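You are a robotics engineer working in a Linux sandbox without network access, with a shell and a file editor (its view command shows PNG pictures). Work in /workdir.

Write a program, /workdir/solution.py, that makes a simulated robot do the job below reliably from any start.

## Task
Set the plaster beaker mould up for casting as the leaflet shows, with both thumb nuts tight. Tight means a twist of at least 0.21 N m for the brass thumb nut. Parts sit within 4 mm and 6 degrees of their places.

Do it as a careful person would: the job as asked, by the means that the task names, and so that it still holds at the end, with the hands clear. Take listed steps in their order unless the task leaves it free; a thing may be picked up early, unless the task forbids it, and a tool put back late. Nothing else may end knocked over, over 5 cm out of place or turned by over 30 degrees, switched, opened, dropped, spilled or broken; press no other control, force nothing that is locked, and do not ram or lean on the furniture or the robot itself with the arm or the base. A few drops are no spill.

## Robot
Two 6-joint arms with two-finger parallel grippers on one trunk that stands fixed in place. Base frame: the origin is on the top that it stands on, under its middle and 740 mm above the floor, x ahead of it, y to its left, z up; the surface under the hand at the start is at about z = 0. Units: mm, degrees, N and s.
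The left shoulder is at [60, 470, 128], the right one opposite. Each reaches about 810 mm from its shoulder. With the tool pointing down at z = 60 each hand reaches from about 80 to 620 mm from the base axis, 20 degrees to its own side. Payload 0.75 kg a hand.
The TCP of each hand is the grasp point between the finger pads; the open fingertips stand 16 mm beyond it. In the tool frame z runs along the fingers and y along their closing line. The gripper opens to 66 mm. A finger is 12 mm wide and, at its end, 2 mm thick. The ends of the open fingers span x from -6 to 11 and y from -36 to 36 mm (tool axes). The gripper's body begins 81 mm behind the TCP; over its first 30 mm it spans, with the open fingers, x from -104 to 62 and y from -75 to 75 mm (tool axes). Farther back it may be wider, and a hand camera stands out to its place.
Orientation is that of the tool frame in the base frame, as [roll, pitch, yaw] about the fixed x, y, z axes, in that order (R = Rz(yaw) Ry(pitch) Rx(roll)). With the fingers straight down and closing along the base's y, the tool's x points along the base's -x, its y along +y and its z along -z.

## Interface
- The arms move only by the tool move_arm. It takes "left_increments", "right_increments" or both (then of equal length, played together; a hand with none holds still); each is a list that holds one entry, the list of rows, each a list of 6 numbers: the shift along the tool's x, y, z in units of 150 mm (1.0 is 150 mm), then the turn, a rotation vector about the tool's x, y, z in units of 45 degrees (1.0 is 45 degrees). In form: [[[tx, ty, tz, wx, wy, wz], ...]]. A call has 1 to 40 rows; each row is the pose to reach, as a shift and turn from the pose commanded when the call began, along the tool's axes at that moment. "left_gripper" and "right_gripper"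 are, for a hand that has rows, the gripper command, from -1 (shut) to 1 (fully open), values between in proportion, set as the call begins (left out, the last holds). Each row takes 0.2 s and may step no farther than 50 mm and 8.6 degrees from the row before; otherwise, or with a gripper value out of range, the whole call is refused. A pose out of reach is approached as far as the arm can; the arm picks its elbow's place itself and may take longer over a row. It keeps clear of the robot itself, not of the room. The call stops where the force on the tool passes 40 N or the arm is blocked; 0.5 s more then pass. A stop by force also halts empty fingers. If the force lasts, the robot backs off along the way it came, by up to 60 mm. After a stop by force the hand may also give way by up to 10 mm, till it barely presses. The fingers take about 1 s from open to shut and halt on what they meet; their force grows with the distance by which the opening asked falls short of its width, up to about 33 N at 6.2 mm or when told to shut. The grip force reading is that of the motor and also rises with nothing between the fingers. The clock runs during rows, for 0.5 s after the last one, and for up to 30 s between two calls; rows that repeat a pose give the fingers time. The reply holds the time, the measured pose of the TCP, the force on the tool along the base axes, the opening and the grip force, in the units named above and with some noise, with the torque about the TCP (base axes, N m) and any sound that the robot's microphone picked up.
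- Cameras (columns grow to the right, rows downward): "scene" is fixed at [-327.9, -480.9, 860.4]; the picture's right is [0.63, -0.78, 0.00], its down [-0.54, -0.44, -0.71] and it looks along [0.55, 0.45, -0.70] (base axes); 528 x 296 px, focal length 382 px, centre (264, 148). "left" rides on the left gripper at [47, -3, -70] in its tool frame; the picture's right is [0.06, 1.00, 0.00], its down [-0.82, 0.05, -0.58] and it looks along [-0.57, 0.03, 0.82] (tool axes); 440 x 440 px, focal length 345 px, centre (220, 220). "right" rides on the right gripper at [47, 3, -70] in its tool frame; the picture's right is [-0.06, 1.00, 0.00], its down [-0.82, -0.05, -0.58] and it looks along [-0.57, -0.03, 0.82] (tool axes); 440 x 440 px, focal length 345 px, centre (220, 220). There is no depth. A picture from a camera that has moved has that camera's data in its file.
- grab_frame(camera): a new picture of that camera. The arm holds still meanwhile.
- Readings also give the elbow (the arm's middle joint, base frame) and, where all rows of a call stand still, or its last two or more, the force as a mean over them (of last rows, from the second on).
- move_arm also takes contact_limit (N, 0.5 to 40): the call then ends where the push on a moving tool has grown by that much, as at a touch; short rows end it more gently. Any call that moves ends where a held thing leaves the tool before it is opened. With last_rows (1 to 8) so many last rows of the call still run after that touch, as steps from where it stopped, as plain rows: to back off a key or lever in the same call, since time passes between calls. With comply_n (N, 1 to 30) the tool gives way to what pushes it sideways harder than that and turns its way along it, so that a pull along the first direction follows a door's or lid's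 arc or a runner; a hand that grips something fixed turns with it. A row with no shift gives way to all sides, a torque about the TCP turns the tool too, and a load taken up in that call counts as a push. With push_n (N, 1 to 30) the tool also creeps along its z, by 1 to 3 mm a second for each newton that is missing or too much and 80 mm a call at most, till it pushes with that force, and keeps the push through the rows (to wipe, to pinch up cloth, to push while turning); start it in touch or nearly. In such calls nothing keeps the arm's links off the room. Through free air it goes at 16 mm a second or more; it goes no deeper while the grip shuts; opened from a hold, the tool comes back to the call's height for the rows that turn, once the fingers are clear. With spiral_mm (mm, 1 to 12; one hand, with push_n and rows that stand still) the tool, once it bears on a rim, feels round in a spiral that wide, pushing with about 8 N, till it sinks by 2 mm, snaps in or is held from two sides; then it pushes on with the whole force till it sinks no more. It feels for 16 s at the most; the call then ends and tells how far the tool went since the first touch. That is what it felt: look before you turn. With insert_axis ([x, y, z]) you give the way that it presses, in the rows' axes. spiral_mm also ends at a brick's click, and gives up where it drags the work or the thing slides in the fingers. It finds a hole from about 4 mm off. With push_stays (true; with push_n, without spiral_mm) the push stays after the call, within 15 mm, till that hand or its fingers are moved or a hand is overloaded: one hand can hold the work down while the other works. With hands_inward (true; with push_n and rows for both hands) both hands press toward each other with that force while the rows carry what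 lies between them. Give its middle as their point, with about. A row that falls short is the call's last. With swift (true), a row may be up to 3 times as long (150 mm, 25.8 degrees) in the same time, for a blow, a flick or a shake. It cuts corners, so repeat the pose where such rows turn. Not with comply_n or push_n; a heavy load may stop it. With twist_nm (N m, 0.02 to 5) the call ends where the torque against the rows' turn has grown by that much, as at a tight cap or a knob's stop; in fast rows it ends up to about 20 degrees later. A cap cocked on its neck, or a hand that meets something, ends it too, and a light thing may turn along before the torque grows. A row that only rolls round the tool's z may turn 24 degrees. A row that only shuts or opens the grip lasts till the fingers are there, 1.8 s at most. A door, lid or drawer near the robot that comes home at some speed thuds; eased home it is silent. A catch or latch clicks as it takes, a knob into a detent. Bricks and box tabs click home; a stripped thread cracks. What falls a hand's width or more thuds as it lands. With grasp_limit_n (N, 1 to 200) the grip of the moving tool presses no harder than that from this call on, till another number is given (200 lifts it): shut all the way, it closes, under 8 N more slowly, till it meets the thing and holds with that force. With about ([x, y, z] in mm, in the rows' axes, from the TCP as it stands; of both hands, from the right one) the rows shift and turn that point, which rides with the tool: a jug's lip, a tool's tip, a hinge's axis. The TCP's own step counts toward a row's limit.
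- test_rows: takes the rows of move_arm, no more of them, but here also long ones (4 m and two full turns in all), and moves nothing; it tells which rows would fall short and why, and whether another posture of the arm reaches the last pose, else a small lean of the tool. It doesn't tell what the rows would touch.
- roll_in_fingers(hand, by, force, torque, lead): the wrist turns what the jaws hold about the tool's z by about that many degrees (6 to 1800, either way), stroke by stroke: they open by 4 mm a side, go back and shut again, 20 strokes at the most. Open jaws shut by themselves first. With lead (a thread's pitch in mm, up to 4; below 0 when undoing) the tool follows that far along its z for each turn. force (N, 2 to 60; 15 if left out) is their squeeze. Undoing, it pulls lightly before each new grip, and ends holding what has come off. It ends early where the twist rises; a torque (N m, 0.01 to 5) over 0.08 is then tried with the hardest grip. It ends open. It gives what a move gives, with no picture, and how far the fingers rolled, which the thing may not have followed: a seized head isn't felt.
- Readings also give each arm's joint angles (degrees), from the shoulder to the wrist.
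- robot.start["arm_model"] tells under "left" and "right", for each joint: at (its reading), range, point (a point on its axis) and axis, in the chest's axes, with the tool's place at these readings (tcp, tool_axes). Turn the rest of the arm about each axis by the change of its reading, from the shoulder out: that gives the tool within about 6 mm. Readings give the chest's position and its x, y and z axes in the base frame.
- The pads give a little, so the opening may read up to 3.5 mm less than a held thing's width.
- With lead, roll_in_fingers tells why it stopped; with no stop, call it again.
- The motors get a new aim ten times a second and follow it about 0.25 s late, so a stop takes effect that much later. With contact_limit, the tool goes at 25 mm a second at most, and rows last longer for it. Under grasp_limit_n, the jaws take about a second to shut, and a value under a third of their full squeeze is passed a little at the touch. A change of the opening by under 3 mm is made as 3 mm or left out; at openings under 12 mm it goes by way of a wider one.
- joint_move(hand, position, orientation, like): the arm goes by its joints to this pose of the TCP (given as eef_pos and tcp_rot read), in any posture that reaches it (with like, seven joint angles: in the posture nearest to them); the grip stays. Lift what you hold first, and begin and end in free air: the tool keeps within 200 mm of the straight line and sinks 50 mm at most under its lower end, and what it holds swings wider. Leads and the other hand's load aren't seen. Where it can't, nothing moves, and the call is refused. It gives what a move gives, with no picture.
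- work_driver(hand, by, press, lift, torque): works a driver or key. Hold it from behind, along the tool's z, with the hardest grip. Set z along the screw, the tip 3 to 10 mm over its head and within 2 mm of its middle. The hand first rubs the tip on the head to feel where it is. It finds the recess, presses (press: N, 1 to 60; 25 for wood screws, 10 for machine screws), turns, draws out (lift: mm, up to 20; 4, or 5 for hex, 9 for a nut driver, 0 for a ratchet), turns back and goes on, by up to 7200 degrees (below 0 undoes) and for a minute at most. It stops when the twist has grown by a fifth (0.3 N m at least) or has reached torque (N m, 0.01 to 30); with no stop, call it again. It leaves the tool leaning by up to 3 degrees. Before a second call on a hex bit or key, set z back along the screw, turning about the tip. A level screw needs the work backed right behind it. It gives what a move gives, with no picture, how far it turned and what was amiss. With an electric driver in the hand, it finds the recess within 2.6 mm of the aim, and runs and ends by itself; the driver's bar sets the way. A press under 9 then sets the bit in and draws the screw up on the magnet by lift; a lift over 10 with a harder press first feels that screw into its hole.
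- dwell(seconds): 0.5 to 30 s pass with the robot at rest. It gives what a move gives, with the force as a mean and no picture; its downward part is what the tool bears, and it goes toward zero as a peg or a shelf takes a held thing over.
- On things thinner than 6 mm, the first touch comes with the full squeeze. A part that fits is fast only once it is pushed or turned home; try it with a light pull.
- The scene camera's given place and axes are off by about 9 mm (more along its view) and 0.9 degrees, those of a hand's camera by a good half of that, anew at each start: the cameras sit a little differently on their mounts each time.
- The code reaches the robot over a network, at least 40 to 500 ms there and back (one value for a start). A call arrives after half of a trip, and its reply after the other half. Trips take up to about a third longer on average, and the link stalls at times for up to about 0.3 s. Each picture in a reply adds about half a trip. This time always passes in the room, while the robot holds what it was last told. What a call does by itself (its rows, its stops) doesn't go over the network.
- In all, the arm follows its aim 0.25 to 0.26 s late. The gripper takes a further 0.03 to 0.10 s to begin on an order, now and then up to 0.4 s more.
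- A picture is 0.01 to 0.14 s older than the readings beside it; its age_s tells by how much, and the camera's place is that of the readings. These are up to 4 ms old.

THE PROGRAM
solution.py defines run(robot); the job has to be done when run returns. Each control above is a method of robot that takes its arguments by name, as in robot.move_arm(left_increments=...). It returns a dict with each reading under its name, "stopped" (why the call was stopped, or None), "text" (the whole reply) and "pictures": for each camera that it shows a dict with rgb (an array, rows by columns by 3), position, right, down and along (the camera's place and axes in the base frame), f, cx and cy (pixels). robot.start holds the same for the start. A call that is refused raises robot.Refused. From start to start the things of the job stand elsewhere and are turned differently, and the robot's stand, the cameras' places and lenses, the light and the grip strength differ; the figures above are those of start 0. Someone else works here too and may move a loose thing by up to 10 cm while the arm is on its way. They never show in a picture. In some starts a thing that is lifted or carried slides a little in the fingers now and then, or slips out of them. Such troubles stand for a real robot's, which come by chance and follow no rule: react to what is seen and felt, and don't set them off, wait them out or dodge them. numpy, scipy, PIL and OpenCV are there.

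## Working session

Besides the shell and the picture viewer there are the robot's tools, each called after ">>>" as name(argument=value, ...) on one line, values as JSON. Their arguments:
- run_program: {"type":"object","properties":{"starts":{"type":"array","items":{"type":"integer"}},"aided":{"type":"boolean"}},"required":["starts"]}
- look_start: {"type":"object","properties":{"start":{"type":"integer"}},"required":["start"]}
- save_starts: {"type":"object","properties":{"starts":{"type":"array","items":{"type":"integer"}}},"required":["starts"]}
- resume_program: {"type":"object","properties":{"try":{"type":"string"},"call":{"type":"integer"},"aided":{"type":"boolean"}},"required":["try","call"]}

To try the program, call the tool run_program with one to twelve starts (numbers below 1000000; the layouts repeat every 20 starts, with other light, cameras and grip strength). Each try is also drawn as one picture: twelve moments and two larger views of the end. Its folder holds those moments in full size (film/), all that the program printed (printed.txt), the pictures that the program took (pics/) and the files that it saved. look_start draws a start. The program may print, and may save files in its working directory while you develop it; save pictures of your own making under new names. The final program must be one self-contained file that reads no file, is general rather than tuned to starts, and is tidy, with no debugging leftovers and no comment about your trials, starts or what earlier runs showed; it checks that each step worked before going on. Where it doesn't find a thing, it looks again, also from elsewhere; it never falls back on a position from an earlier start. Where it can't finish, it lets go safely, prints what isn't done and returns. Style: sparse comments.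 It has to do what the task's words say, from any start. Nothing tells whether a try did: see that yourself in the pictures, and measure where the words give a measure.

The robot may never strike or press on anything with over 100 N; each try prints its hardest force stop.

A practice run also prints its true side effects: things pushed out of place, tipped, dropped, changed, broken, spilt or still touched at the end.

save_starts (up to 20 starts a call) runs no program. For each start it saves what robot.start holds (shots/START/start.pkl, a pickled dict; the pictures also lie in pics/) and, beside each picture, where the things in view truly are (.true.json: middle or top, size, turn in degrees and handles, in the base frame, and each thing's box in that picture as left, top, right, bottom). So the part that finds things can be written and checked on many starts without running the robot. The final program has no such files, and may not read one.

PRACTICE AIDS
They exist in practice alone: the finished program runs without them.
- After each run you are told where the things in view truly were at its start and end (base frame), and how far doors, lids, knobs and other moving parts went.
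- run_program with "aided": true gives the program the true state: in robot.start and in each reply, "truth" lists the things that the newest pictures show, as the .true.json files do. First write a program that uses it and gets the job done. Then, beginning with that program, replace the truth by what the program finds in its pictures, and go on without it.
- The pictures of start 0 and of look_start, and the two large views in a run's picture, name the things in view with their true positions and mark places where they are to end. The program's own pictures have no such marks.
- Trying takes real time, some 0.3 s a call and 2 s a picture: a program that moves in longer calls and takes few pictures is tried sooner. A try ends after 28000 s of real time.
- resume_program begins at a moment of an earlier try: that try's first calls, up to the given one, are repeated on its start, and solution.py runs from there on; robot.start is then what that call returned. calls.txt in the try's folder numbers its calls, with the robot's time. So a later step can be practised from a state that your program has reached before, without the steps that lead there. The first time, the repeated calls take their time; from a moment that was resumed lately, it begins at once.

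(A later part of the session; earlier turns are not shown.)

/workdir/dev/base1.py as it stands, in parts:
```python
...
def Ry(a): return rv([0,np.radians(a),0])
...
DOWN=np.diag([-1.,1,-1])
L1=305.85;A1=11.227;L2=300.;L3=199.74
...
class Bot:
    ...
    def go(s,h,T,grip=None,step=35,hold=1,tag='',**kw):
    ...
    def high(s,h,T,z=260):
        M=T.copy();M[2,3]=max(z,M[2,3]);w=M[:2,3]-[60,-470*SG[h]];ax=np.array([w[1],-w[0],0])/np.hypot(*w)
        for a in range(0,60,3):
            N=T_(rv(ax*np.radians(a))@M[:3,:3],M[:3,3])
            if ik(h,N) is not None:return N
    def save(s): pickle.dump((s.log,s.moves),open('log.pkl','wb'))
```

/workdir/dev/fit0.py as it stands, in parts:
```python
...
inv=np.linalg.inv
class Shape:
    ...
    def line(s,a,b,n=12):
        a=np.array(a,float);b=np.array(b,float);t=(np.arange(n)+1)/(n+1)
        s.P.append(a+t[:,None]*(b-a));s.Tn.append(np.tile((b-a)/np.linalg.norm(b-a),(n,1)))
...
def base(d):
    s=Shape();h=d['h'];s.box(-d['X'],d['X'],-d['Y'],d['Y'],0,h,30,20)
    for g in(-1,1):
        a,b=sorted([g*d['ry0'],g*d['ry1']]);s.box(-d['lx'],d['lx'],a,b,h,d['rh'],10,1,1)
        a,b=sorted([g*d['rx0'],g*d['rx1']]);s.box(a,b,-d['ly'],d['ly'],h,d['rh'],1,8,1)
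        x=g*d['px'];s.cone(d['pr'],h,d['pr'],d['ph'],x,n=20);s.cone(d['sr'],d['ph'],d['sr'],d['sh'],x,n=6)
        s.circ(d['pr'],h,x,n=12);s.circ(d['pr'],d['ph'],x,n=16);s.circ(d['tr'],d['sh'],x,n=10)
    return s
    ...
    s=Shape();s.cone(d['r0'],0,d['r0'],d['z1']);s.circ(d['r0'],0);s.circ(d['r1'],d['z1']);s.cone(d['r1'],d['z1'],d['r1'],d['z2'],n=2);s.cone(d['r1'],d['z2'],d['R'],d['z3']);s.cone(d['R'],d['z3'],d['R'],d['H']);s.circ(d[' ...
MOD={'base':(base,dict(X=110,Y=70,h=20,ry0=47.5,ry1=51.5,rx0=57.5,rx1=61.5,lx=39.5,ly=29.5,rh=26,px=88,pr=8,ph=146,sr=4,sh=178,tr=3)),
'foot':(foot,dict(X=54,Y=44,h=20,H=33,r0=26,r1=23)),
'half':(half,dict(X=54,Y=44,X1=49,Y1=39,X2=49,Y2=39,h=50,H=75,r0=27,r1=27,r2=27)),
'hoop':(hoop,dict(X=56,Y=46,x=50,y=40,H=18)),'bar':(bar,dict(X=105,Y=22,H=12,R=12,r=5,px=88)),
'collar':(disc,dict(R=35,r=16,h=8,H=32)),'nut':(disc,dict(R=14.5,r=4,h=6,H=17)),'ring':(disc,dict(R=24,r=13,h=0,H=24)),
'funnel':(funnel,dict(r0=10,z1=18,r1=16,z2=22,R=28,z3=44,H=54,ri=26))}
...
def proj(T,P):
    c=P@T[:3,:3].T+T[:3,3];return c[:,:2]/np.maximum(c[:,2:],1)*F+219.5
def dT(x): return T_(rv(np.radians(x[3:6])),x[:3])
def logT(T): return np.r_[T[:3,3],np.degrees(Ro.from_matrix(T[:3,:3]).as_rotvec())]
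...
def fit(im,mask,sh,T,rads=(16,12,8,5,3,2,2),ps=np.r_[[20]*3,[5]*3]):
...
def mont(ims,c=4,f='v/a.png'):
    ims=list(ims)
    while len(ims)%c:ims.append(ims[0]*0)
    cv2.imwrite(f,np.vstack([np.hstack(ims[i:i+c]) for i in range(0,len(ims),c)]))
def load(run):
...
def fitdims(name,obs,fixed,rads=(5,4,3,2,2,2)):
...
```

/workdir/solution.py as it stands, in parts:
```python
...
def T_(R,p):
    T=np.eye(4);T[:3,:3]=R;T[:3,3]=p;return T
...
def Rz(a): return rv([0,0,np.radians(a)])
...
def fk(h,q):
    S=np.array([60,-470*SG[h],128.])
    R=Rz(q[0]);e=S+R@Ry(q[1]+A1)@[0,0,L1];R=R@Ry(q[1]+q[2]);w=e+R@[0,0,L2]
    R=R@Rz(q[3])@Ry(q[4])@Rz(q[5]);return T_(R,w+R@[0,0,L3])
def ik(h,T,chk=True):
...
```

View /workdir/v/a.png

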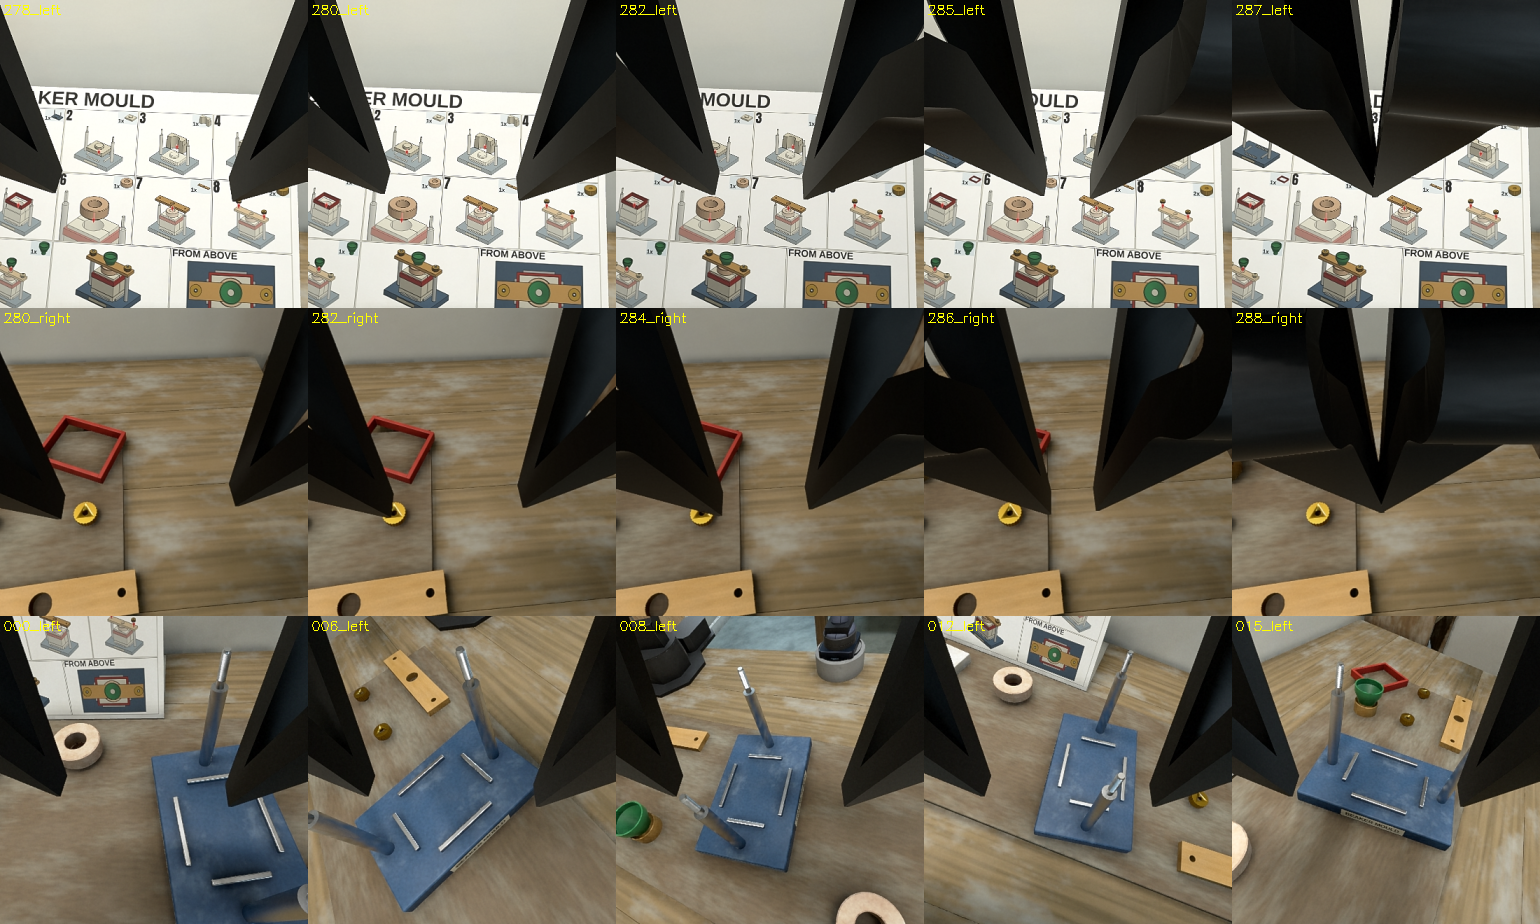

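```bash
cd /workdir; stat -c '%y %n' solution.py runs/006_start*/log.pkl runs/006_start*/pics/000_left.png
sed -i 's/ry0=47.5,ry1=51.5,rx0=57.5,rx1=61.5,lx=39.5,ly=29.5,rh=26/ry0=46.5,ry1=51.3,rx0=56.5,rx1=61.3,lx=39.7,ly=29.7,rh=27.6/' dev/fit0.py
cat > /tmp/a.py <<'EOF'
exec(open('/workdir/dev/fit0.py').read())
rng=np.random.default_rng(0)
for run,W in [('006_start0',T_(Rz(-90),[325,25,12])),('006_start3',T_(Rz(-170),[345,-37,12]))]:
  L,M=load('runs/'+run);L=[r for r in L if r['tag']!='fing'];h='left'
  sh=base(MOD['base'][1]);obs=[]
  X0=T_(Ro.from_euler('ZYX',[86.55,0,-35.1],degrees=True).as_matrix(),[48.1,-3.66,-70.9])
  for r in L:
    d=r['read'];r['Tm']=T_(Ro.from_euler('xyz',d[h+'_tcp_rot'],degrees=True).as_matrix(),d[h+'_eef_pos']);r['q']=ik(h,r['C']@inv(X0),False)
    obs.append(dict(r=r,sc=0))
  def cam(q,p): return fk(h,q+p[:6])@X0@dT(p[6:12])
  p=np.zeros(12)
  for rnd in range(3):
    for o in obs[::1 if rnd else 2]:
      r=o['r']
      if o['sc']>.84:continue
      for k in range(4):
        T,m,sc=fit(r['im'],r['mask'],sh,dT(np.r_[0,0,0,rng.normal(0,1.5 if rnd==0 else .3,3)*(k>0)])@inv(cam(r['q'],p))@W@dT(np.r_[0,0,0,rng.normal(0,1,3)*(k>0)]),(16,12,8,5,3,2,2) if rnd==0 else (8,6,5,4,3,2,2))
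        if sc>o['sc']:o.update(T=T,sc=sc)
    G=[o for o in obs if o['sc']>.65]
    s=least_squares(lambda p:np.r_[np.ravel([logT(inv(cam(o['r']['q'],p))@W@inv(o['T']))*[1,1,1,4,4,4] for o in G]),p*.1],p,loss='cauchy');p=s.x
    print(len(G),p,np.median(abs(s.fun[:-12].reshape(-1,6)),0))
  print(np.array([o['sc'] for o in obs]))
  fitdims('base',[o for o in obs if o['sc']>.78 and o['r']['tag']=='base'],['X'],(2,2,2))
  pickle.dump([dict(T=o['T'],sc=o['sc'],q=o['r']['q'],qc=ik(h,o['r']['cmd'],False),tag=o['r']['tag'],W=W,read=o['r']['read']) for o in obs],open(f'/tmp/{run}.pkl','wb'))
EOF
time python3 /tmp/a.py
cat > /tmp/b.py <<'EOF'
exec(open('/workdir/dev/fit0.py').read())
img=np.full((700,1560,3),255,np.uint8)
for k,run in enumerate(['006_start0','006_start3']):
  L,M=pickle.load(open('runs/'+run+'/log.pkl','rb'));h='left';M=[m for m in M if m['h']==h]
  q=np.array([ik(h,T_(Ro.from_euler('xyz',m['read'][h+'_tcp_rot'],degrees=True).as_matrix(),m['read'][h+'_eef_pos']),False) for m in M]);c=np.array([ik(h,m['cmd'],False) for m in M])
  for j in range(6):
    ox,oy=130+260*j,175+350*k
    for v in np.arange(-1.5,1.6,.5):cv2.line(img,(ox-120,int(oy-v*100)),(ox+120,int(oy-v*100)),(200,)*3 if v else (0,)*3)
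    cv2.line(img,(ox,oy-160),(ox,oy+160),(0,0,0))
    for i in range(1,len(M)):
        cv2.circle(img,(int(ox+np.clip((c[i,j]-q[i-1,j])*50,-120,120)),int(oy-(c[i,j]-q[i,j])*100)),2,(0,0,255) if M[i]['tag']=='small' else (255,0,0),-1)
cv2.imwrite('v/a.png',img)
EOF
python3 /tmp/b.py
```

```text
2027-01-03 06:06:13.278646894 +0000 solution.py
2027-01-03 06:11:07.264432385 +0000 runs/006_start0/log.pkl
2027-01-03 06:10:28.048434146 +0000 runs/006_start3/log.pkl
1970-01-01 00:00:00.000000000 +0000 runs/006_start0/pics/000_left.png
1970-01-01 00:00:00.000000000 +0000 runs/006_start3/pics/000_left.png
29 [-1.54 -0.38  0.38  2.27 -1.75 -2.17 -3.04 -1.66  4.6   0.18 -0.1   0.25] [1.12 2.59 0.96 1.66 0.76 0.27]
72 [-1.54 -0.03  0.58  2.24 -2.15 -2.36 -3.59  0.49  1.48  0.24 -0.13  0.48] [0.79 0.7  0.94 0.51 0.55 0.33]
72 [-1.57 -0.    0.58  2.3  -2.16 -2.36 -3.56  0.65  1.25  0.25 -0.12  0.47] [0.96 0.81 0.95 0.61 0.6  0.33]
[0.83 0.87 0.84 0.87 0.86 0.9  0.83 0.9  0.81 0.82 0.79 0.8  0.84 0.82 0.82 0.82 0.81 0.81 0.85 0.85 0.86 0.85 0.87 0.85 0.84 0.88 0.85 0.88 0.85 0.84 0.84 0.82 0.83 0.89 0.83
 0.83 0.82 0.85 0.84 0.91 0.87 0.84 0.85 0.9  0.85 0.87 0.85 0.84 0.84 0.87 0.83 0.82 0.82 0.84 0.85 0.84 0.85 0.87 0.87 0.88 0.84 0.91 0.88 0.87 0.9  0.88 0.88 0.89 0.91 0.86
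 0.86 0.86]
base {'X': 110.0, 'Y': 69.84, 'h': 20.88, 'ry0': 46.54, 'ry1': 51.24, 'rx0': 56.71, 'rx1': 61.25, 'lx': 39.62, 'ly': 29.64, 'rh': 27.77, 'px': 88.52, 'pr': 7.91, 'ph': 145.19, 'sr': 3.94, 'sh': 177.82, 'tr': 3.02} [0.86 0.88 0.88 0.87 0.89 0.92 0.88 0.94 0.77 0.89 0.91 0.89 0.87 0.88 0.87 0.86 0.91 0.85 0.84 0.86 0.89 0.94 0.91 0.87 0.88 0.93 0.88 0.84 0.86 0.88 0.91 0.85 0.95 0.87 0.91
 0.87]
11 [ 0.66  1.19 -0.85 -0.04  2.64 -0.46 -2.84 -0.07 -6.37  0.35 -0.9   1.55] [0.49 1.05 0.46 0.52 0.3  0.2 ]
72 [ 0.58  0.99 -0.67  0.06  2.37  0.16 -1.23 -4.67 -4.53  0.03 -0.69  0.91] [1.17 1.42 0.57 0.9  0.58 0.22]
72 [ 0.61  0.85 -0.53  0.02  2.35  0.22 -1.1  -4.7  -3.78  0.01 -0.64  0.89] [1.11 1.42 0.5  0.73 0.52 0.22]
[0.86 0.87 0.88 0.87 0.86 0.81 0.9  0.84 0.9  0.88 0.91 0.88 0.92 0.89 0.9  0.91 0.91 0.92 0.87 0.89 0.85 0.91 0.86 0.86 0.87 0.9  0.84 0.88 0.89 0.86 0.87 0.86 0.86 0.86 0.87
 0.86 0.85 0.89 0.87 0.93 0.93 0.88 0.85 0.85 0.83 0.86 0.83 0.83 0.85 0.82 0.82 0.81 0.84 0.84 0.87 0.91 0.84 0.9  0.91 0.87 0.85 0.91 0.85 0.87 0.84 0.86 0.88 0.86 0.84 0.85
 0.85 0.87]
base {'X': 110.0, 'Y': 69.62, 'h': 21.19, 'ry0': 46.57, 'ry1': 51.29, 'rx0': 56.71, 'rx1': 61.33, 'lx': 39.67, 'ly': 29.51, 'rh': 27.6, 'px': 88.73, 'pr': 7.9, 'ph': 144.35, 'sr': 3.95, 'sh': 177.7, 'tr': 3.02} [0.87 0.85 0.9  0.9  0.87 0.82 0.9  0.83 0.91 0.85 0.91 0.88 0.92 0.89 0.89 0.87 0.89 0.85 0.81 0.89 0.85 0.93 0.93 0.9  0.86 0.83 0.82 0.86 0.92 0.85 0.9  0.9  0.88 0.85 0.91
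 0.88]
real	2m1.662s
user	2m6.644s
sys	0m1.292s
```

View /workdir/v/a.png

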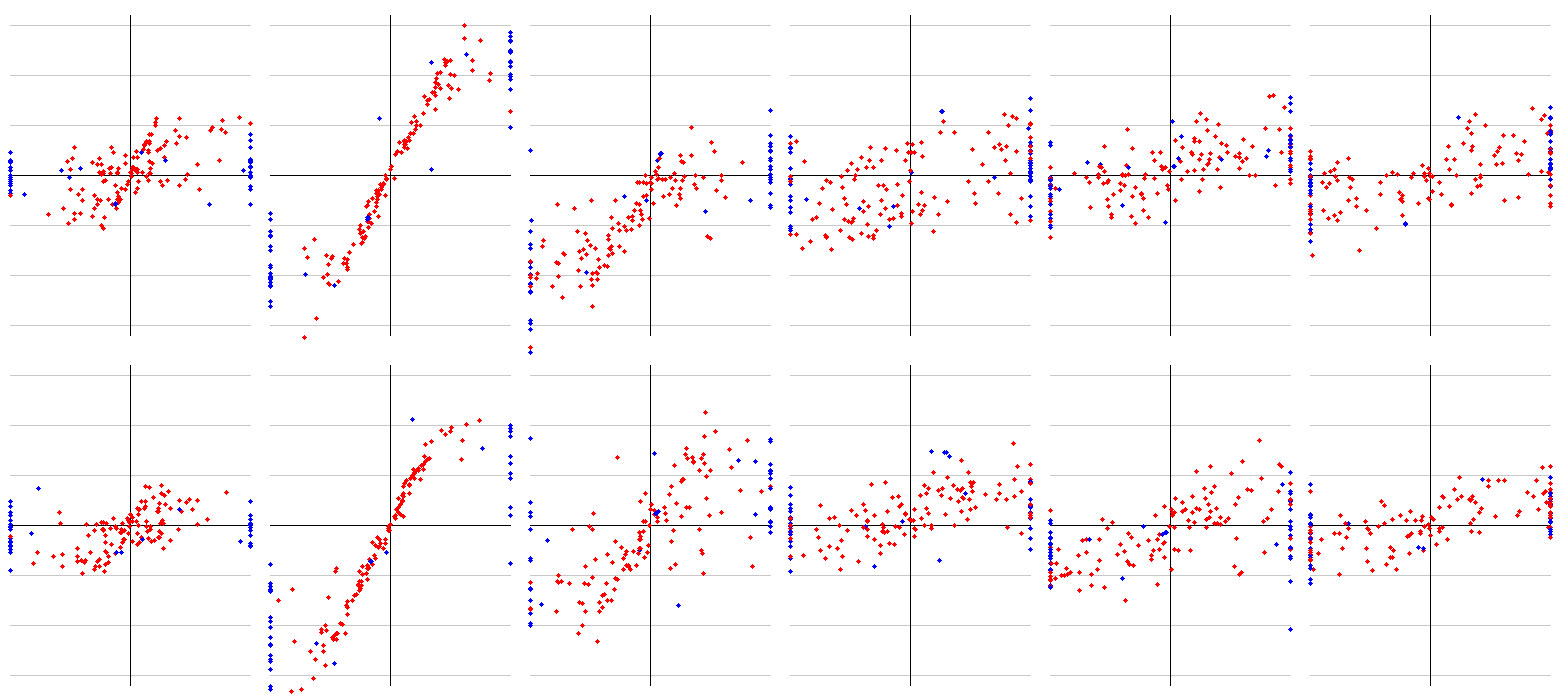

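```bash
cd /workdir; cat >> dev/fit0.py <<'EOF'
def jac(h,q):
    T=fk(h,q);J=[]
    for e in np.eye(6):
        U=fk(h,q+e*.001);J.append(np.r_[(U[:3,3]-T[:3,3])/1000,Ro.from_matrix(U[:3,:3]@T[:3,:3].T).as_rotvec()]/np.radians(.001))
    return np.array(J).T
def rpose(d,h): return T_(Ro.from_euler('xyz',d[h+'_tcp_rot'],degrees=True).as_matrix(),d[h+'_eef_pos'])
def scat(panels,c=6,f='v/a.png',w=260,hh=240):
    ims=[]
    for pn in panels:
        x,y,t=pn[:3];col=pn[3] if len(pn)>3 else np.zeros(len(x),int)
        im=np.full((hh,w,3),255,np.uint8);x=np.array(x,float);y=np.array(y,float);x0,x1,y0,y1=x.min(),x.max()+1e-9,y.min(),y.max()+1e-9
        X=lambda v:int(10+(v-x0)/(x1-x0)*(w-20));Y=lambda v:int(hh-18-(v-y0)/(y1-y0)*(hh-40))
        cv2.line(im,(0,Y(0)),(w,Y(0)),(200,)*3);cv2.line(im,(X(0),0),(X(0),hh),(200,)*3);cv2.rectangle(im,(0,0),(w-1,hh-1),(0,0,0))
        for a,b,k in zip(x,y,col):cv2.circle(im,(X(a),Y(b)),2,[(255,0,0),(0,0,255),(0,160,0),(0,0,0),(0,160,255),(255,0,255)][int(k)%6],-1)
        cv2.putText(im,'%s y %.2f..%.2f'%(t,y0,y1),(3,13),0,.42,(0,0,0));cv2.putText(im,'x %.2f..%.2f'%(x0,x1),(3,hh-4),0,.42,(0,0,0));ims.append(im)
    mont(ims,c,f)
EOF
cat > /tmp/b.py <<'EOF'
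exec(open('/workdir/dev/fit0.py').read())
pn=[]
for k,run in enumerate(['006_start0','006_start3']):
  L,M=pickle.load(open('runs/'+run+'/log.pkl','rb'));h='left';M=[m for m in M if m['h']==h]
  q=np.array([ik(h,rpose(m['read'],h),False) for m in M])
  tau=np.array([jac(h,a).T@np.r_[m['read'].get(h+'_mean force',m['read'][h+'_wrist_force']),m['read'][h+'_torque']] for a,m in zip(q,M)])
  def E(x): return np.array([ik(h,dT(x)@m['cmd'],False) for m in M])-q
  s=least_squares(lambda x:(E(x[:6])-tau*x[6:12]).ravel(),np.zeros(12),loss='soft_l1',f_scale=.1);print(s.x,s.fun.reshape(-1,6).std(0))
  e=E(s.x[:6]);c=e+q;col=[m['tag']=='small' for m in M]
  pn+=[(np.clip(c[1:,j]-q[:-1,j],-2.5,2.5),e[1:,j],'e%d'%j,col[1:]) for j in range(6)]
  pn+=[(e[:,j],tau[:,j],'tau',col) for j in range(6)]
  if k==0:pn+=[(np.arange(len(e)),s.fun.reshape(-1,6)[:,j],'res',col) for j in range(6)]
scat(pn)
EOF
python3 /tmp/b.py
```

```text
[-0.1   0.    1.3  -0.21 -0.16 -0.01 -0.13  0.03 -0.18 -0.43 -0.01 -3.46] [0.19 0.79 0.32 0.29 0.28 0.25]
[-0.62 -0.59  0.69 -0.03  0.15  0.08 -0.03 -0.01 -0.19 -0.31 -0.01 -1.69] [0.2  0.73 0.44 0.27 0.33 0.25]
```

View /workdir/v/a.png

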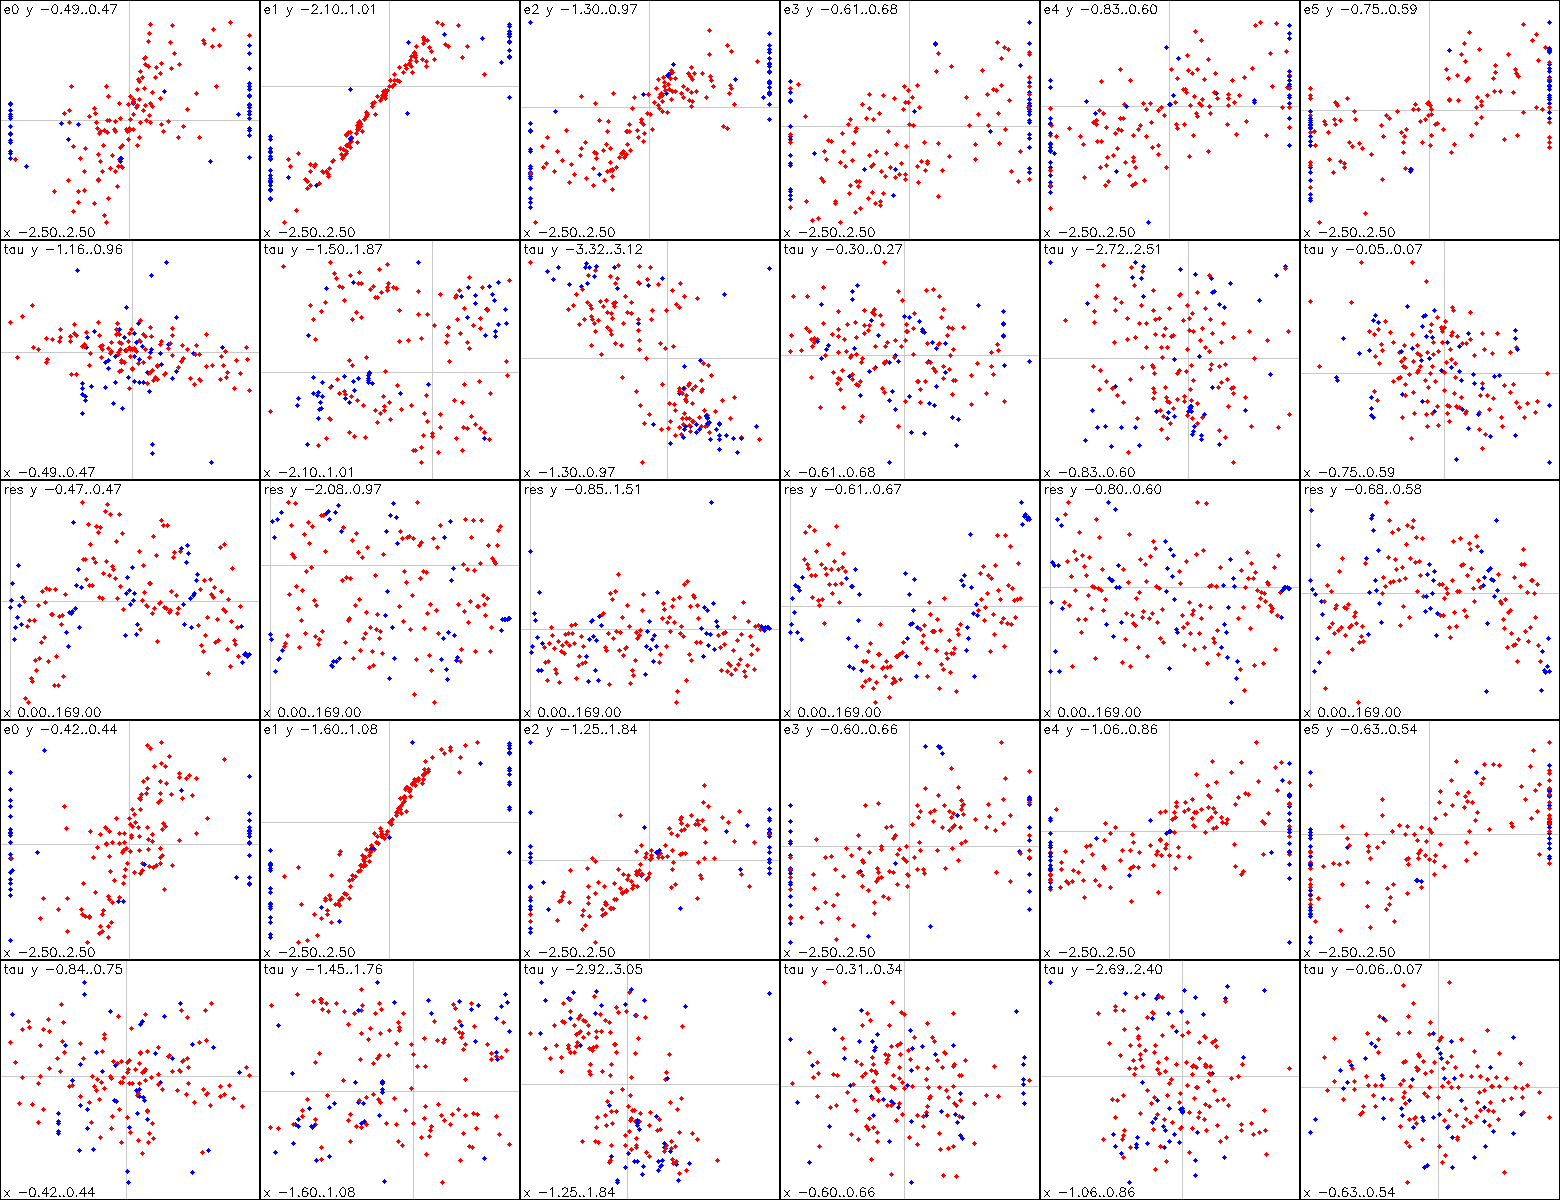

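```bash
cd /workdir; cat > /tmp/c.py <<'EOF'
exec(open('/workdir/dev/fit0.py').read())
X0=T_(Ro.from_euler('ZYX',[86.55,0,-35.1],degrees=True).as_matrix(),[48.1,-3.66,-70.9]);h='left'
PT=np.array([[x,y,20] for x in(-90,90) for y in(-60,60)]+[[88,0,110],[-88,0,110.]])
def grav(q):
    def U(q):
        R=Rz(q[0]);e=R@Ry(q[1]+A1)@[0,0,L1];R=R@Ry(q[1]+q[2]);w=e+R@[0,0,L2];R=R@Rz(q[3])@Ry(q[4])@Rz(q[5])
        return 9.81e-3*(.79*.69*e[2]+.85*(e[2]+.62*(w[2]-e[2]))+.8*(w+R@[-8,0,105])[2])
    return np.array([-(U(q+e*.01)-U(q))/np.radians(.01) for e in np.eye(6)])
pn=[]
for run in ['006_start0','006_start3']:
  O=pickle.load(open(f'/tmp/{run}.pkl','rb'));W=O[0]['W']
  L,M=pickle.load(open('runs/'+run+'/log.pkl','rb'));M=[m for m in M if m['h']==h]
  qs=np.array([ik(h,rpose(m['read'],h),False) for m in M]);ts=[m['read']['time_s'] for m in M]
  pl=np.zeros_like(qs)
  for i in range(1,len(qs)):pl[i]=np.clip(pl[i-1]+(qs[i]-qs[i-1])/.2,-1,1)
  for o in O:o['g']=grav(o['q']);o['pl']=pl[ts.index(o['read']['time_s'])];o['e']=o['qc']-o['q']
  def px(o,p): return (proj(inv(fk(h,o['q']+p[:6])@X0@dT(p[6:12]))@W@dT(p[12:18]),PT)-proj(o['T'],PT)).ravel()
  p=least_squares(lambda p:np.r_[np.ravel([px(o,p) for o in O]),p*np.r_[[.2]*12,[3]*6]],np.zeros(18)).x
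  r=np.array([px(o,p) for o in O]);J=np.array([[(px(o,p+e*.01)-px(o,p))/.01 for e in np.eye(18)] for o in O]).transpose(0,2,1)
  print(run,'rms',r.std(),p)
  q=np.array([o['q'] for o in O])
  FE=dict(g=np.array([o['g'] for o in O]),sg=np.tanh(np.array([o['g'] for o in O])/.03),pl=np.array([o['pl'] for o in O]),e=np.array([o['e'] for o in O]),lin=(q-q.mean(0))/57,s=np.sin(np.radians(q)),c=np.cos(np.radians(q)),s2=np.sin(np.radians(2*q)),c2=np.cos(np.radians(2*q)))
  for ks in [['g'],['sg'],['pl'],['e'],['lin'],['s','c'],['g','pl'],['g','sg'],['g','sg','pl'],['g','sg','s','c'],['g','sg','s','c','s2','c2']]:
    A=np.concatenate([J]+[J[:,:,:6]*FE[k][:,None] for k in ks],2).reshape(r.size,-1)
    x=-np.linalg.solve(A.T@A+np.diag(np.r_[[.04]*12,[9]*6,[.5]*(A.shape[1]-18)]),A.T@r.ravel());rr=(A@x+r.ravel()).reshape(r.shape)
    print(ks,rr.std().round(2),x[18:] if len(ks)<4 else '')
    if ks==['g']:
        dq=np.array([-np.linalg.solve(j[:,:6].T@j[:,:6]+np.eye(6)*.5,j[:,:6].T@a) for j,a in zip(J,rr)]);col=[0 if o['tag']=='base' else 1+i//18 for i,o in enumerate(O)]
        pn+=[(FE['g'][:,j],dq[:,j]+x[18+j]*FE['g'][:,j],'dq%d/g'%j,col) for j in range(6)]+[(q[:,j],dq[:,j],'dq/q',col) for j in range(6)]
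scat(pn)
EOF
python3 /tmp/c.py
```

```text
006_start0 rms 0.5450689939783732 [-1.19  0.28 -0.01  1.79 -1.8  -1.82 -2.83 -0.24  2.33  0.17 -0.25  0.53  0.77  0.51  0.05 -0.38 -0.17 -0.4 ]
['g'] 0.53 [ 0.    0.01 -0.06  0.35  0.3   1.39]
['sg'] 0.53 [ 0.   -0.01  0.    0.01 -0.03  0.12]
['pl'] 0.53 [ 0.01 -0.03 -0.01 -0.    0.01  0.01]
['e'] 0.53 [ 0.01 -0.01 -0.    0.01 -0.02  0.09]
['lin'] 0.52 [ 0.38  0.26  0.19 -0.06 -0.    0.04]
['s', 'c'] 0.51 [ 0.22  0.21 -0.06 -0.08 -0.05  0.08  0.31  0.08 -0.19 -0.28  0.07 -0.09]
['g', 'pl'] 0.52 [ 0.    0.04 -0.03  0.38  0.33  1.07  0.01 -0.04 -0.02 -0.    0.01  0.01]
['g', 'sg'] 0.52 [ 0.    0.01 -0.06  0.33  0.41  0.07  0.   -0.03  0.03 -0.   -0.03  0.12]
['g', 'sg', 'pl'] 0.51 [ 0.    0.03 -0.04  0.39  0.41  0.08  0.   -0.04  0.03 -0.   -0.03  0.09  0.01 -0.03 -0.01 -0.    0.    0.01]
['g', 'sg', 's', 'c'] 0.5 
['g', 'sg', 's', 'c', 's2', 'c2'] 0.49 
006_start3 rms 0.4244365750464134 [ 0.92 -0.    0.32 -0.34  2.06  0.1  -1.19 -5.98 -1.4  -0.06 -0.65  0.79  0.5  -1.32  0.2   0.47 -0.29  0.39]
['g'] 0.39 [ 0.   -0.04  0.14 -0.19 -0.45 -0.38]
['sg'] 0.4 [ 0.    0.    0.    0.01 -0.03 -0.1 ]
['pl'] 0.4 [-0.   -0.01  0.   -0.    0.   -0.01]
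['e'] 0.4 [ 0.    0.    0.01 -0.01  0.02  0.03]
['lin'] 0.37 [0.09 0.23 0.35 0.12 0.21 0.01]
['s', 'c'] 0.37 [-0.15  0.07  0.35  0.16 -0.2   0.    0.18 -0.54 -0.22 -0.52 -0.21  0.01]
['g', 'pl'] 0.39 [ 0.   -0.04  0.13 -0.2  -0.43 -0.4  -0.   -0.    0.   -0.    0.    0.  ]
['g', 'sg'] 0.38 [ 0.   -0.03  0.16 -0.16 -0.36 -0.    0.    0.05 -0.08 -0.   -0.03 -0.03]
['g', 'sg', 'pl'] 0.38 [ 0.   -0.03  0.14 -0.18 -0.34 -0.    0.    0.05 -0.07 -0.   -0.03 -0.03 -0.   -0.    0.   -0.    0.    0.  ]
['g', 'sg', 's', 'c'] 0.36 
['g', 'sg', 's', 'c', 's2', 'c2'] 0.35 
```

View /workdir/v/a.png

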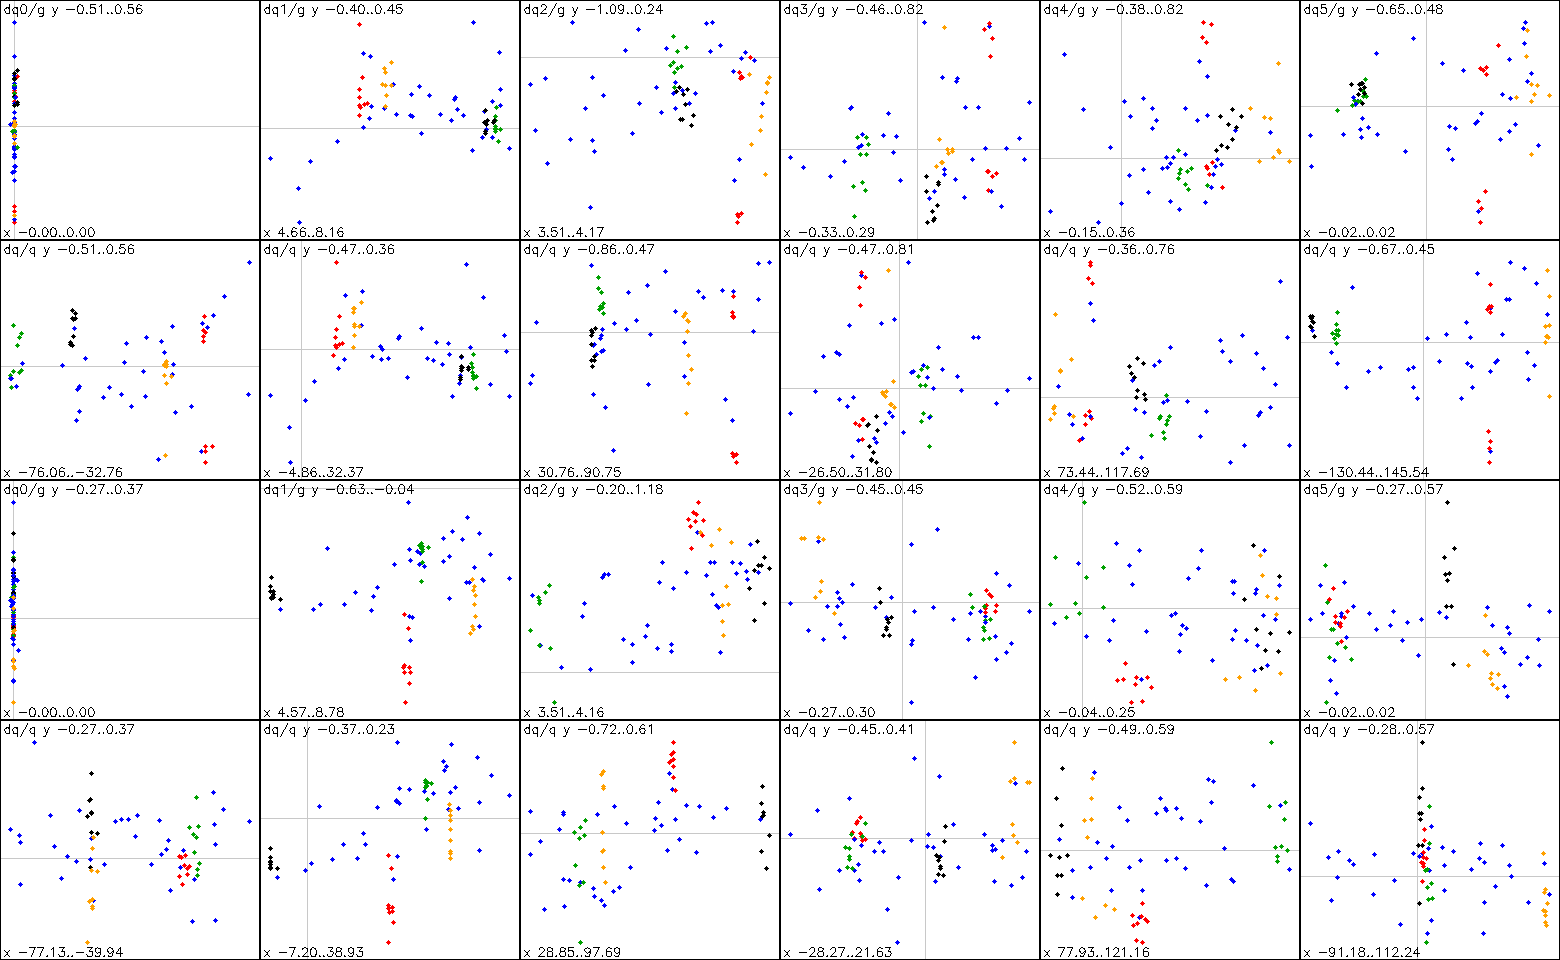

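```bash
cd /workdir
cat dev/base1.py > solution.py; cat >> solution.py <<'EOF'
def run(robot):
    b=Bot(robot);rng=np.random.default_rng(1)
    h='right'
    b.go(h,b.high(h,b.cmd[h]));T=T_(DOWN,[480,-250,150]);b.go(h,T)
    q0=ik(h,T);st=np.array([.06,.15,.1,.08,.08,.1])
    for k in list(range(0,15))+list(range(15,-15,-1))+list(range(-15,15))+[15]*5+[-15,15]*5+[0,15,0,-15]*2:
        b.go(h,fk(h,q0+st*k),hold=0,tag='ramp')
    b.save()
EOF
cat > /tmp/b.py <<'EOF'
exec(open('/workdir/dev/fit0.py').read())
import glob
pn=[]
for k,run in enumerate(sorted(glob.glob('runs/007*'))):
  L,M=pickle.load(open(run+'/log.pkl','rb'));h='right';M=[m for m in M if m['tag']=='ramp']
  q=np.array([ik(h,rpose(m['read'],h),False) for m in M]);c=np.array([ik(h,m['cmd'],False) for m in M])
  col=[0]*15+[1]*30+[2]*30+[3]*5+[4]*10+[5]*8
  pn+=[(c[:,j]-c[0,j],q[:,j]-c[0,j],'q%d'%j,col) for j in range(6)]
  if k==0:
    Fo=np.array([m['read'][h+'_wrist_force']+m['read'][h+'_torque'] for m in M]);pn+=[(np.arange(len(q)),Fo[:,j],'F%d'%j,col) for j in range(6)]
scat(pn)
EOF
```

```text
(no output)
```

>>> run_program(starts=[0,1,2], aided=true)

```text
start 0: the program ran to its end; ended at 98 s after 100 calls; force stops 0; side effects: none; picture: runs/007_start0/film.png
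truly, at the start (base frame, mm): mould clamp base middle [325.0, 25.0, 101.0], turned -90.0 degrees; plaster foot block middle [410.0, 315.0, 29.0], turned -90.0 degrees; plaster mould half middle [269.0, 316.0, 50.0], turned -22.0 degrees; plaster mould half middle [133.0, 261.0, 45.0], turned -57.0 degrees; mould hoop middle [389.0, -351.0, 20.0], turned 28.0 degrees; plaster pouring collar middle [382.0, 199.0, 28.0], turned -144.0 degrees; wooden clamp bar middle [167.0, -244.0, 18.0], turned -21.0 degrees; slip funnel middle [443.0, -2.0, 39.0], turned -104.0 degrees; brass thumb nut middle [272.0, -133.0, 21.0], turned -13.0 degrees; brass thumb nut middle [354.0, -227.0, 21.0], turned -152.0 degrees; mould board middle [325.0, 25.0, 6.0], turned -90.0 degrees; wooden funnel ring middle [415.0, -150.0, 24.0], turned -90.0 degrees; mould leaflet middle [591.0, 320.0, 133.0], turned -90.0 degrees
truly, at the end (base frame, mm): mould clamp base middle [325.0, 25.0, 101.0], turned -90.0 degrees; plaster foot block middle [410.0, 315.0, 29.0], turned -90.0 degrees; plaster mould half middle [269.0, 316.0, 50.0], turned -22.0 degrees; plaster mould half middle [133.0, 261.0, 45.0], turned -57.0 degrees; mould hoop middle [389.0, -351.0, 20.0], turned 28.0 degrees; plaster pouring collar middle [382.0, 199.0, 28.0], turned -144.0 degrees; wooden clamp bar middle [167.0, -244.0, 18.0], turned -21.0 degrees; slip funnel middle [443.0, -2.0, 39.0], turned -104.0 degrees; brass thumb nut middle [272.0, -133.0, 21.0], turned -13.0 degrees; brass thumb nut middle [354.0, -227.0, 21.0], turned -152.0 degrees; wooden funnel ring middle [415.0, -150.0, 24.0], turned -90.0 degrees; mould board middle [325.0, 25.0, 6.0], turned -90.0 degrees; mould leaflet middle [591.0, 320.0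, 133.0], turned -90.0 degrees

start 1: the program ran to its end; ended at 93 s after 100 calls; force stops 0; side effects: none; picture: runs/007_start1/film.png
truly, at the start (base frame, mm): mould clamp base middle [281.0, 10.0, 101.0], turned -169.0 degrees; plaster foot block middle [401.0, 339.0, 29.0], turned 103.0 degrees; plaster mould half middle [302.0, 315.0, 50.0], turned -90.0 degrees; plaster mould half middle [119.0, 285.0, 38.0], turned -87.0 degrees; mould hoop middle [336.0, -332.0, 21.0], turned -102.0 degrees; plaster pouring collar middle [425.0, 200.0, 28.0], turned -90.0 degrees; wooden clamp bar middle [214.0, -297.0, 18.0], turned 73.0 degrees; slip funnel middle [467.0, -66.0, 39.0], turned 74.0 degrees; brass thumb nut middle [279.0, -134.0, 21.0], turned 135.0 degrees; brass thumb nut middle [319.0, -236.0, 21.0], turned -103.0 degrees; mould board middle [325.0, 25.0, 6.0], turned -90.0 degrees; wooden funnel ring middle [415.0, -150.0, 24.0], turned -90.0 degrees; mould leaflet middle [590.0, 295.0, 133.0], turned -90.0 degrees
truly, at the end (base frame, mm): mould clamp base middle [281.0, 10.0, 101.0], turned -169.0 degrees; plaster foot block middle [401.0, 339.0, 29.0], turned 103.0 degrees; plaster mould half middle [302.0, 315.0, 50.0], turned -90.0 degrees; plaster mould half middle [119.0, 285.0, 38.0], turned -87.0 degrees; mould hoop middle [336.0, -332.0, 21.0], turned -102.0 degrees; plaster pouring collar middle [425.0, 200.0, 28.0], turned -90.0 degrees; wooden clamp bar middle [214.0, -297.0, 18.0], turned 73.0 degrees; slip funnel middle [467.0, -66.0, 39.0], turned 74.0 degrees; brass thumb nut middle [279.0, -134.0, 21.0], turned 135.0 degrees; brass thumb nut middle [319.0, -236.0, 21.0], turned -103.0 degrees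; wooden funnel ring middle [415.0, -150.0, 24.0], turned -90.0 degrees; mould board middle [325.0, 25.0, 6.0], turned -90.0 degrees; mould leaflet middle [590.0, 295.0, 133.0], turned -90.0 degrees

start 2: the program ran to its end; ended at 93 s after 100 calls; force stops 0; side effects: none; picture: runs/007_start2/film.png
truly, at the start (base frame, mm): mould clamp base middle [312.0, 119.0, 101.0], turned 90.0 degrees; plaster foot block middle [460.0, 365.0, 29.0], turned -90.0 degrees; plaster mould half middle [365.0, 331.0, 50.0], turned 107.0 degrees; plaster mould half middle [273.0, 333.0, 50.0], turned 101.0 degrees; mould hoop middle [485.0, -268.0, 21.0], turned 154.0 degrees; plaster pouring collar middle [445.0, 201.0, 28.0], turned 176.0 degrees; wooden clamp bar middle [173.0, -194.0, 14.0], turned 127.0 degrees; slip funnel middle [511.0, -21.0, 39.0], turned -100.0 degrees; brass thumb nut middle [352.0, -68.0, 21.0], turned 7.0 degrees; brass thumb nut middle [330.0, -236.0, 21.0], turned -174.0 degrees; wooden funnel ring middle [465.0, -100.0, 24.0], turned -90.0 degrees; mould board middle [375.0, 75.0, 6.0], turned -90.0 degrees; mould leaflet middle [640.0, 345.0, 133.0], turned -90.0 degrees
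truly, at the end (base frame, mm): mould clamp base middle [312.0, 119.0, 101.0], turned 90.0 degrees; plaster foot block middle [460.0, 365.0, 29.0], turned -90.0 degrees; plaster mould half middle [365.0, 331.0, 50.0], turned 107.0 degrees; plaster mould half middle [273.0, 333.0, 50.0], turned 101.0 degrees; mould hoop middle [485.0, -268.0, 21.0], turned 154.0 degrees; plaster pouring collar middle [445.0, 201.0, 28.0], turned 176.0 degrees; wooden clamp bar middle [173.0, -194.0, 14.0], turned 127.0 degrees; slip funnel middle [511.0, -21.0, 39.0], turned -100.0 degrees; brass thumb nut middle [352.0, -68.0, 21.0], turned 7.0 degrees; brass thumb nut middle [330.0, -236.0, 21.0], turned -174.0 degrees; wooden funnel ring middle [465.0, -100.0, 24.0], turned -90.0 degrees; mould board middle [375.0, 75.0, 6.0], turned -90.0 degrees; mould leaflet middle [640.0, 345.0, 133.0], turned -90.0 degrees
```

```bash
cd /workdir; stat -c '%y %n' solution.py runs/007_start*/log.pkl; python3 /tmp/b.py
```

```text
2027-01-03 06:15:53.436419534 +0000 solution.py
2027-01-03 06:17:15.857703072 +0000 runs/007_start0/log.pkl
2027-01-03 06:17:12.685004066 +0000 runs/007_start1/log.pkl
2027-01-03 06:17:11.381601214 +0000 runs/007_start2/log.pkl
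```

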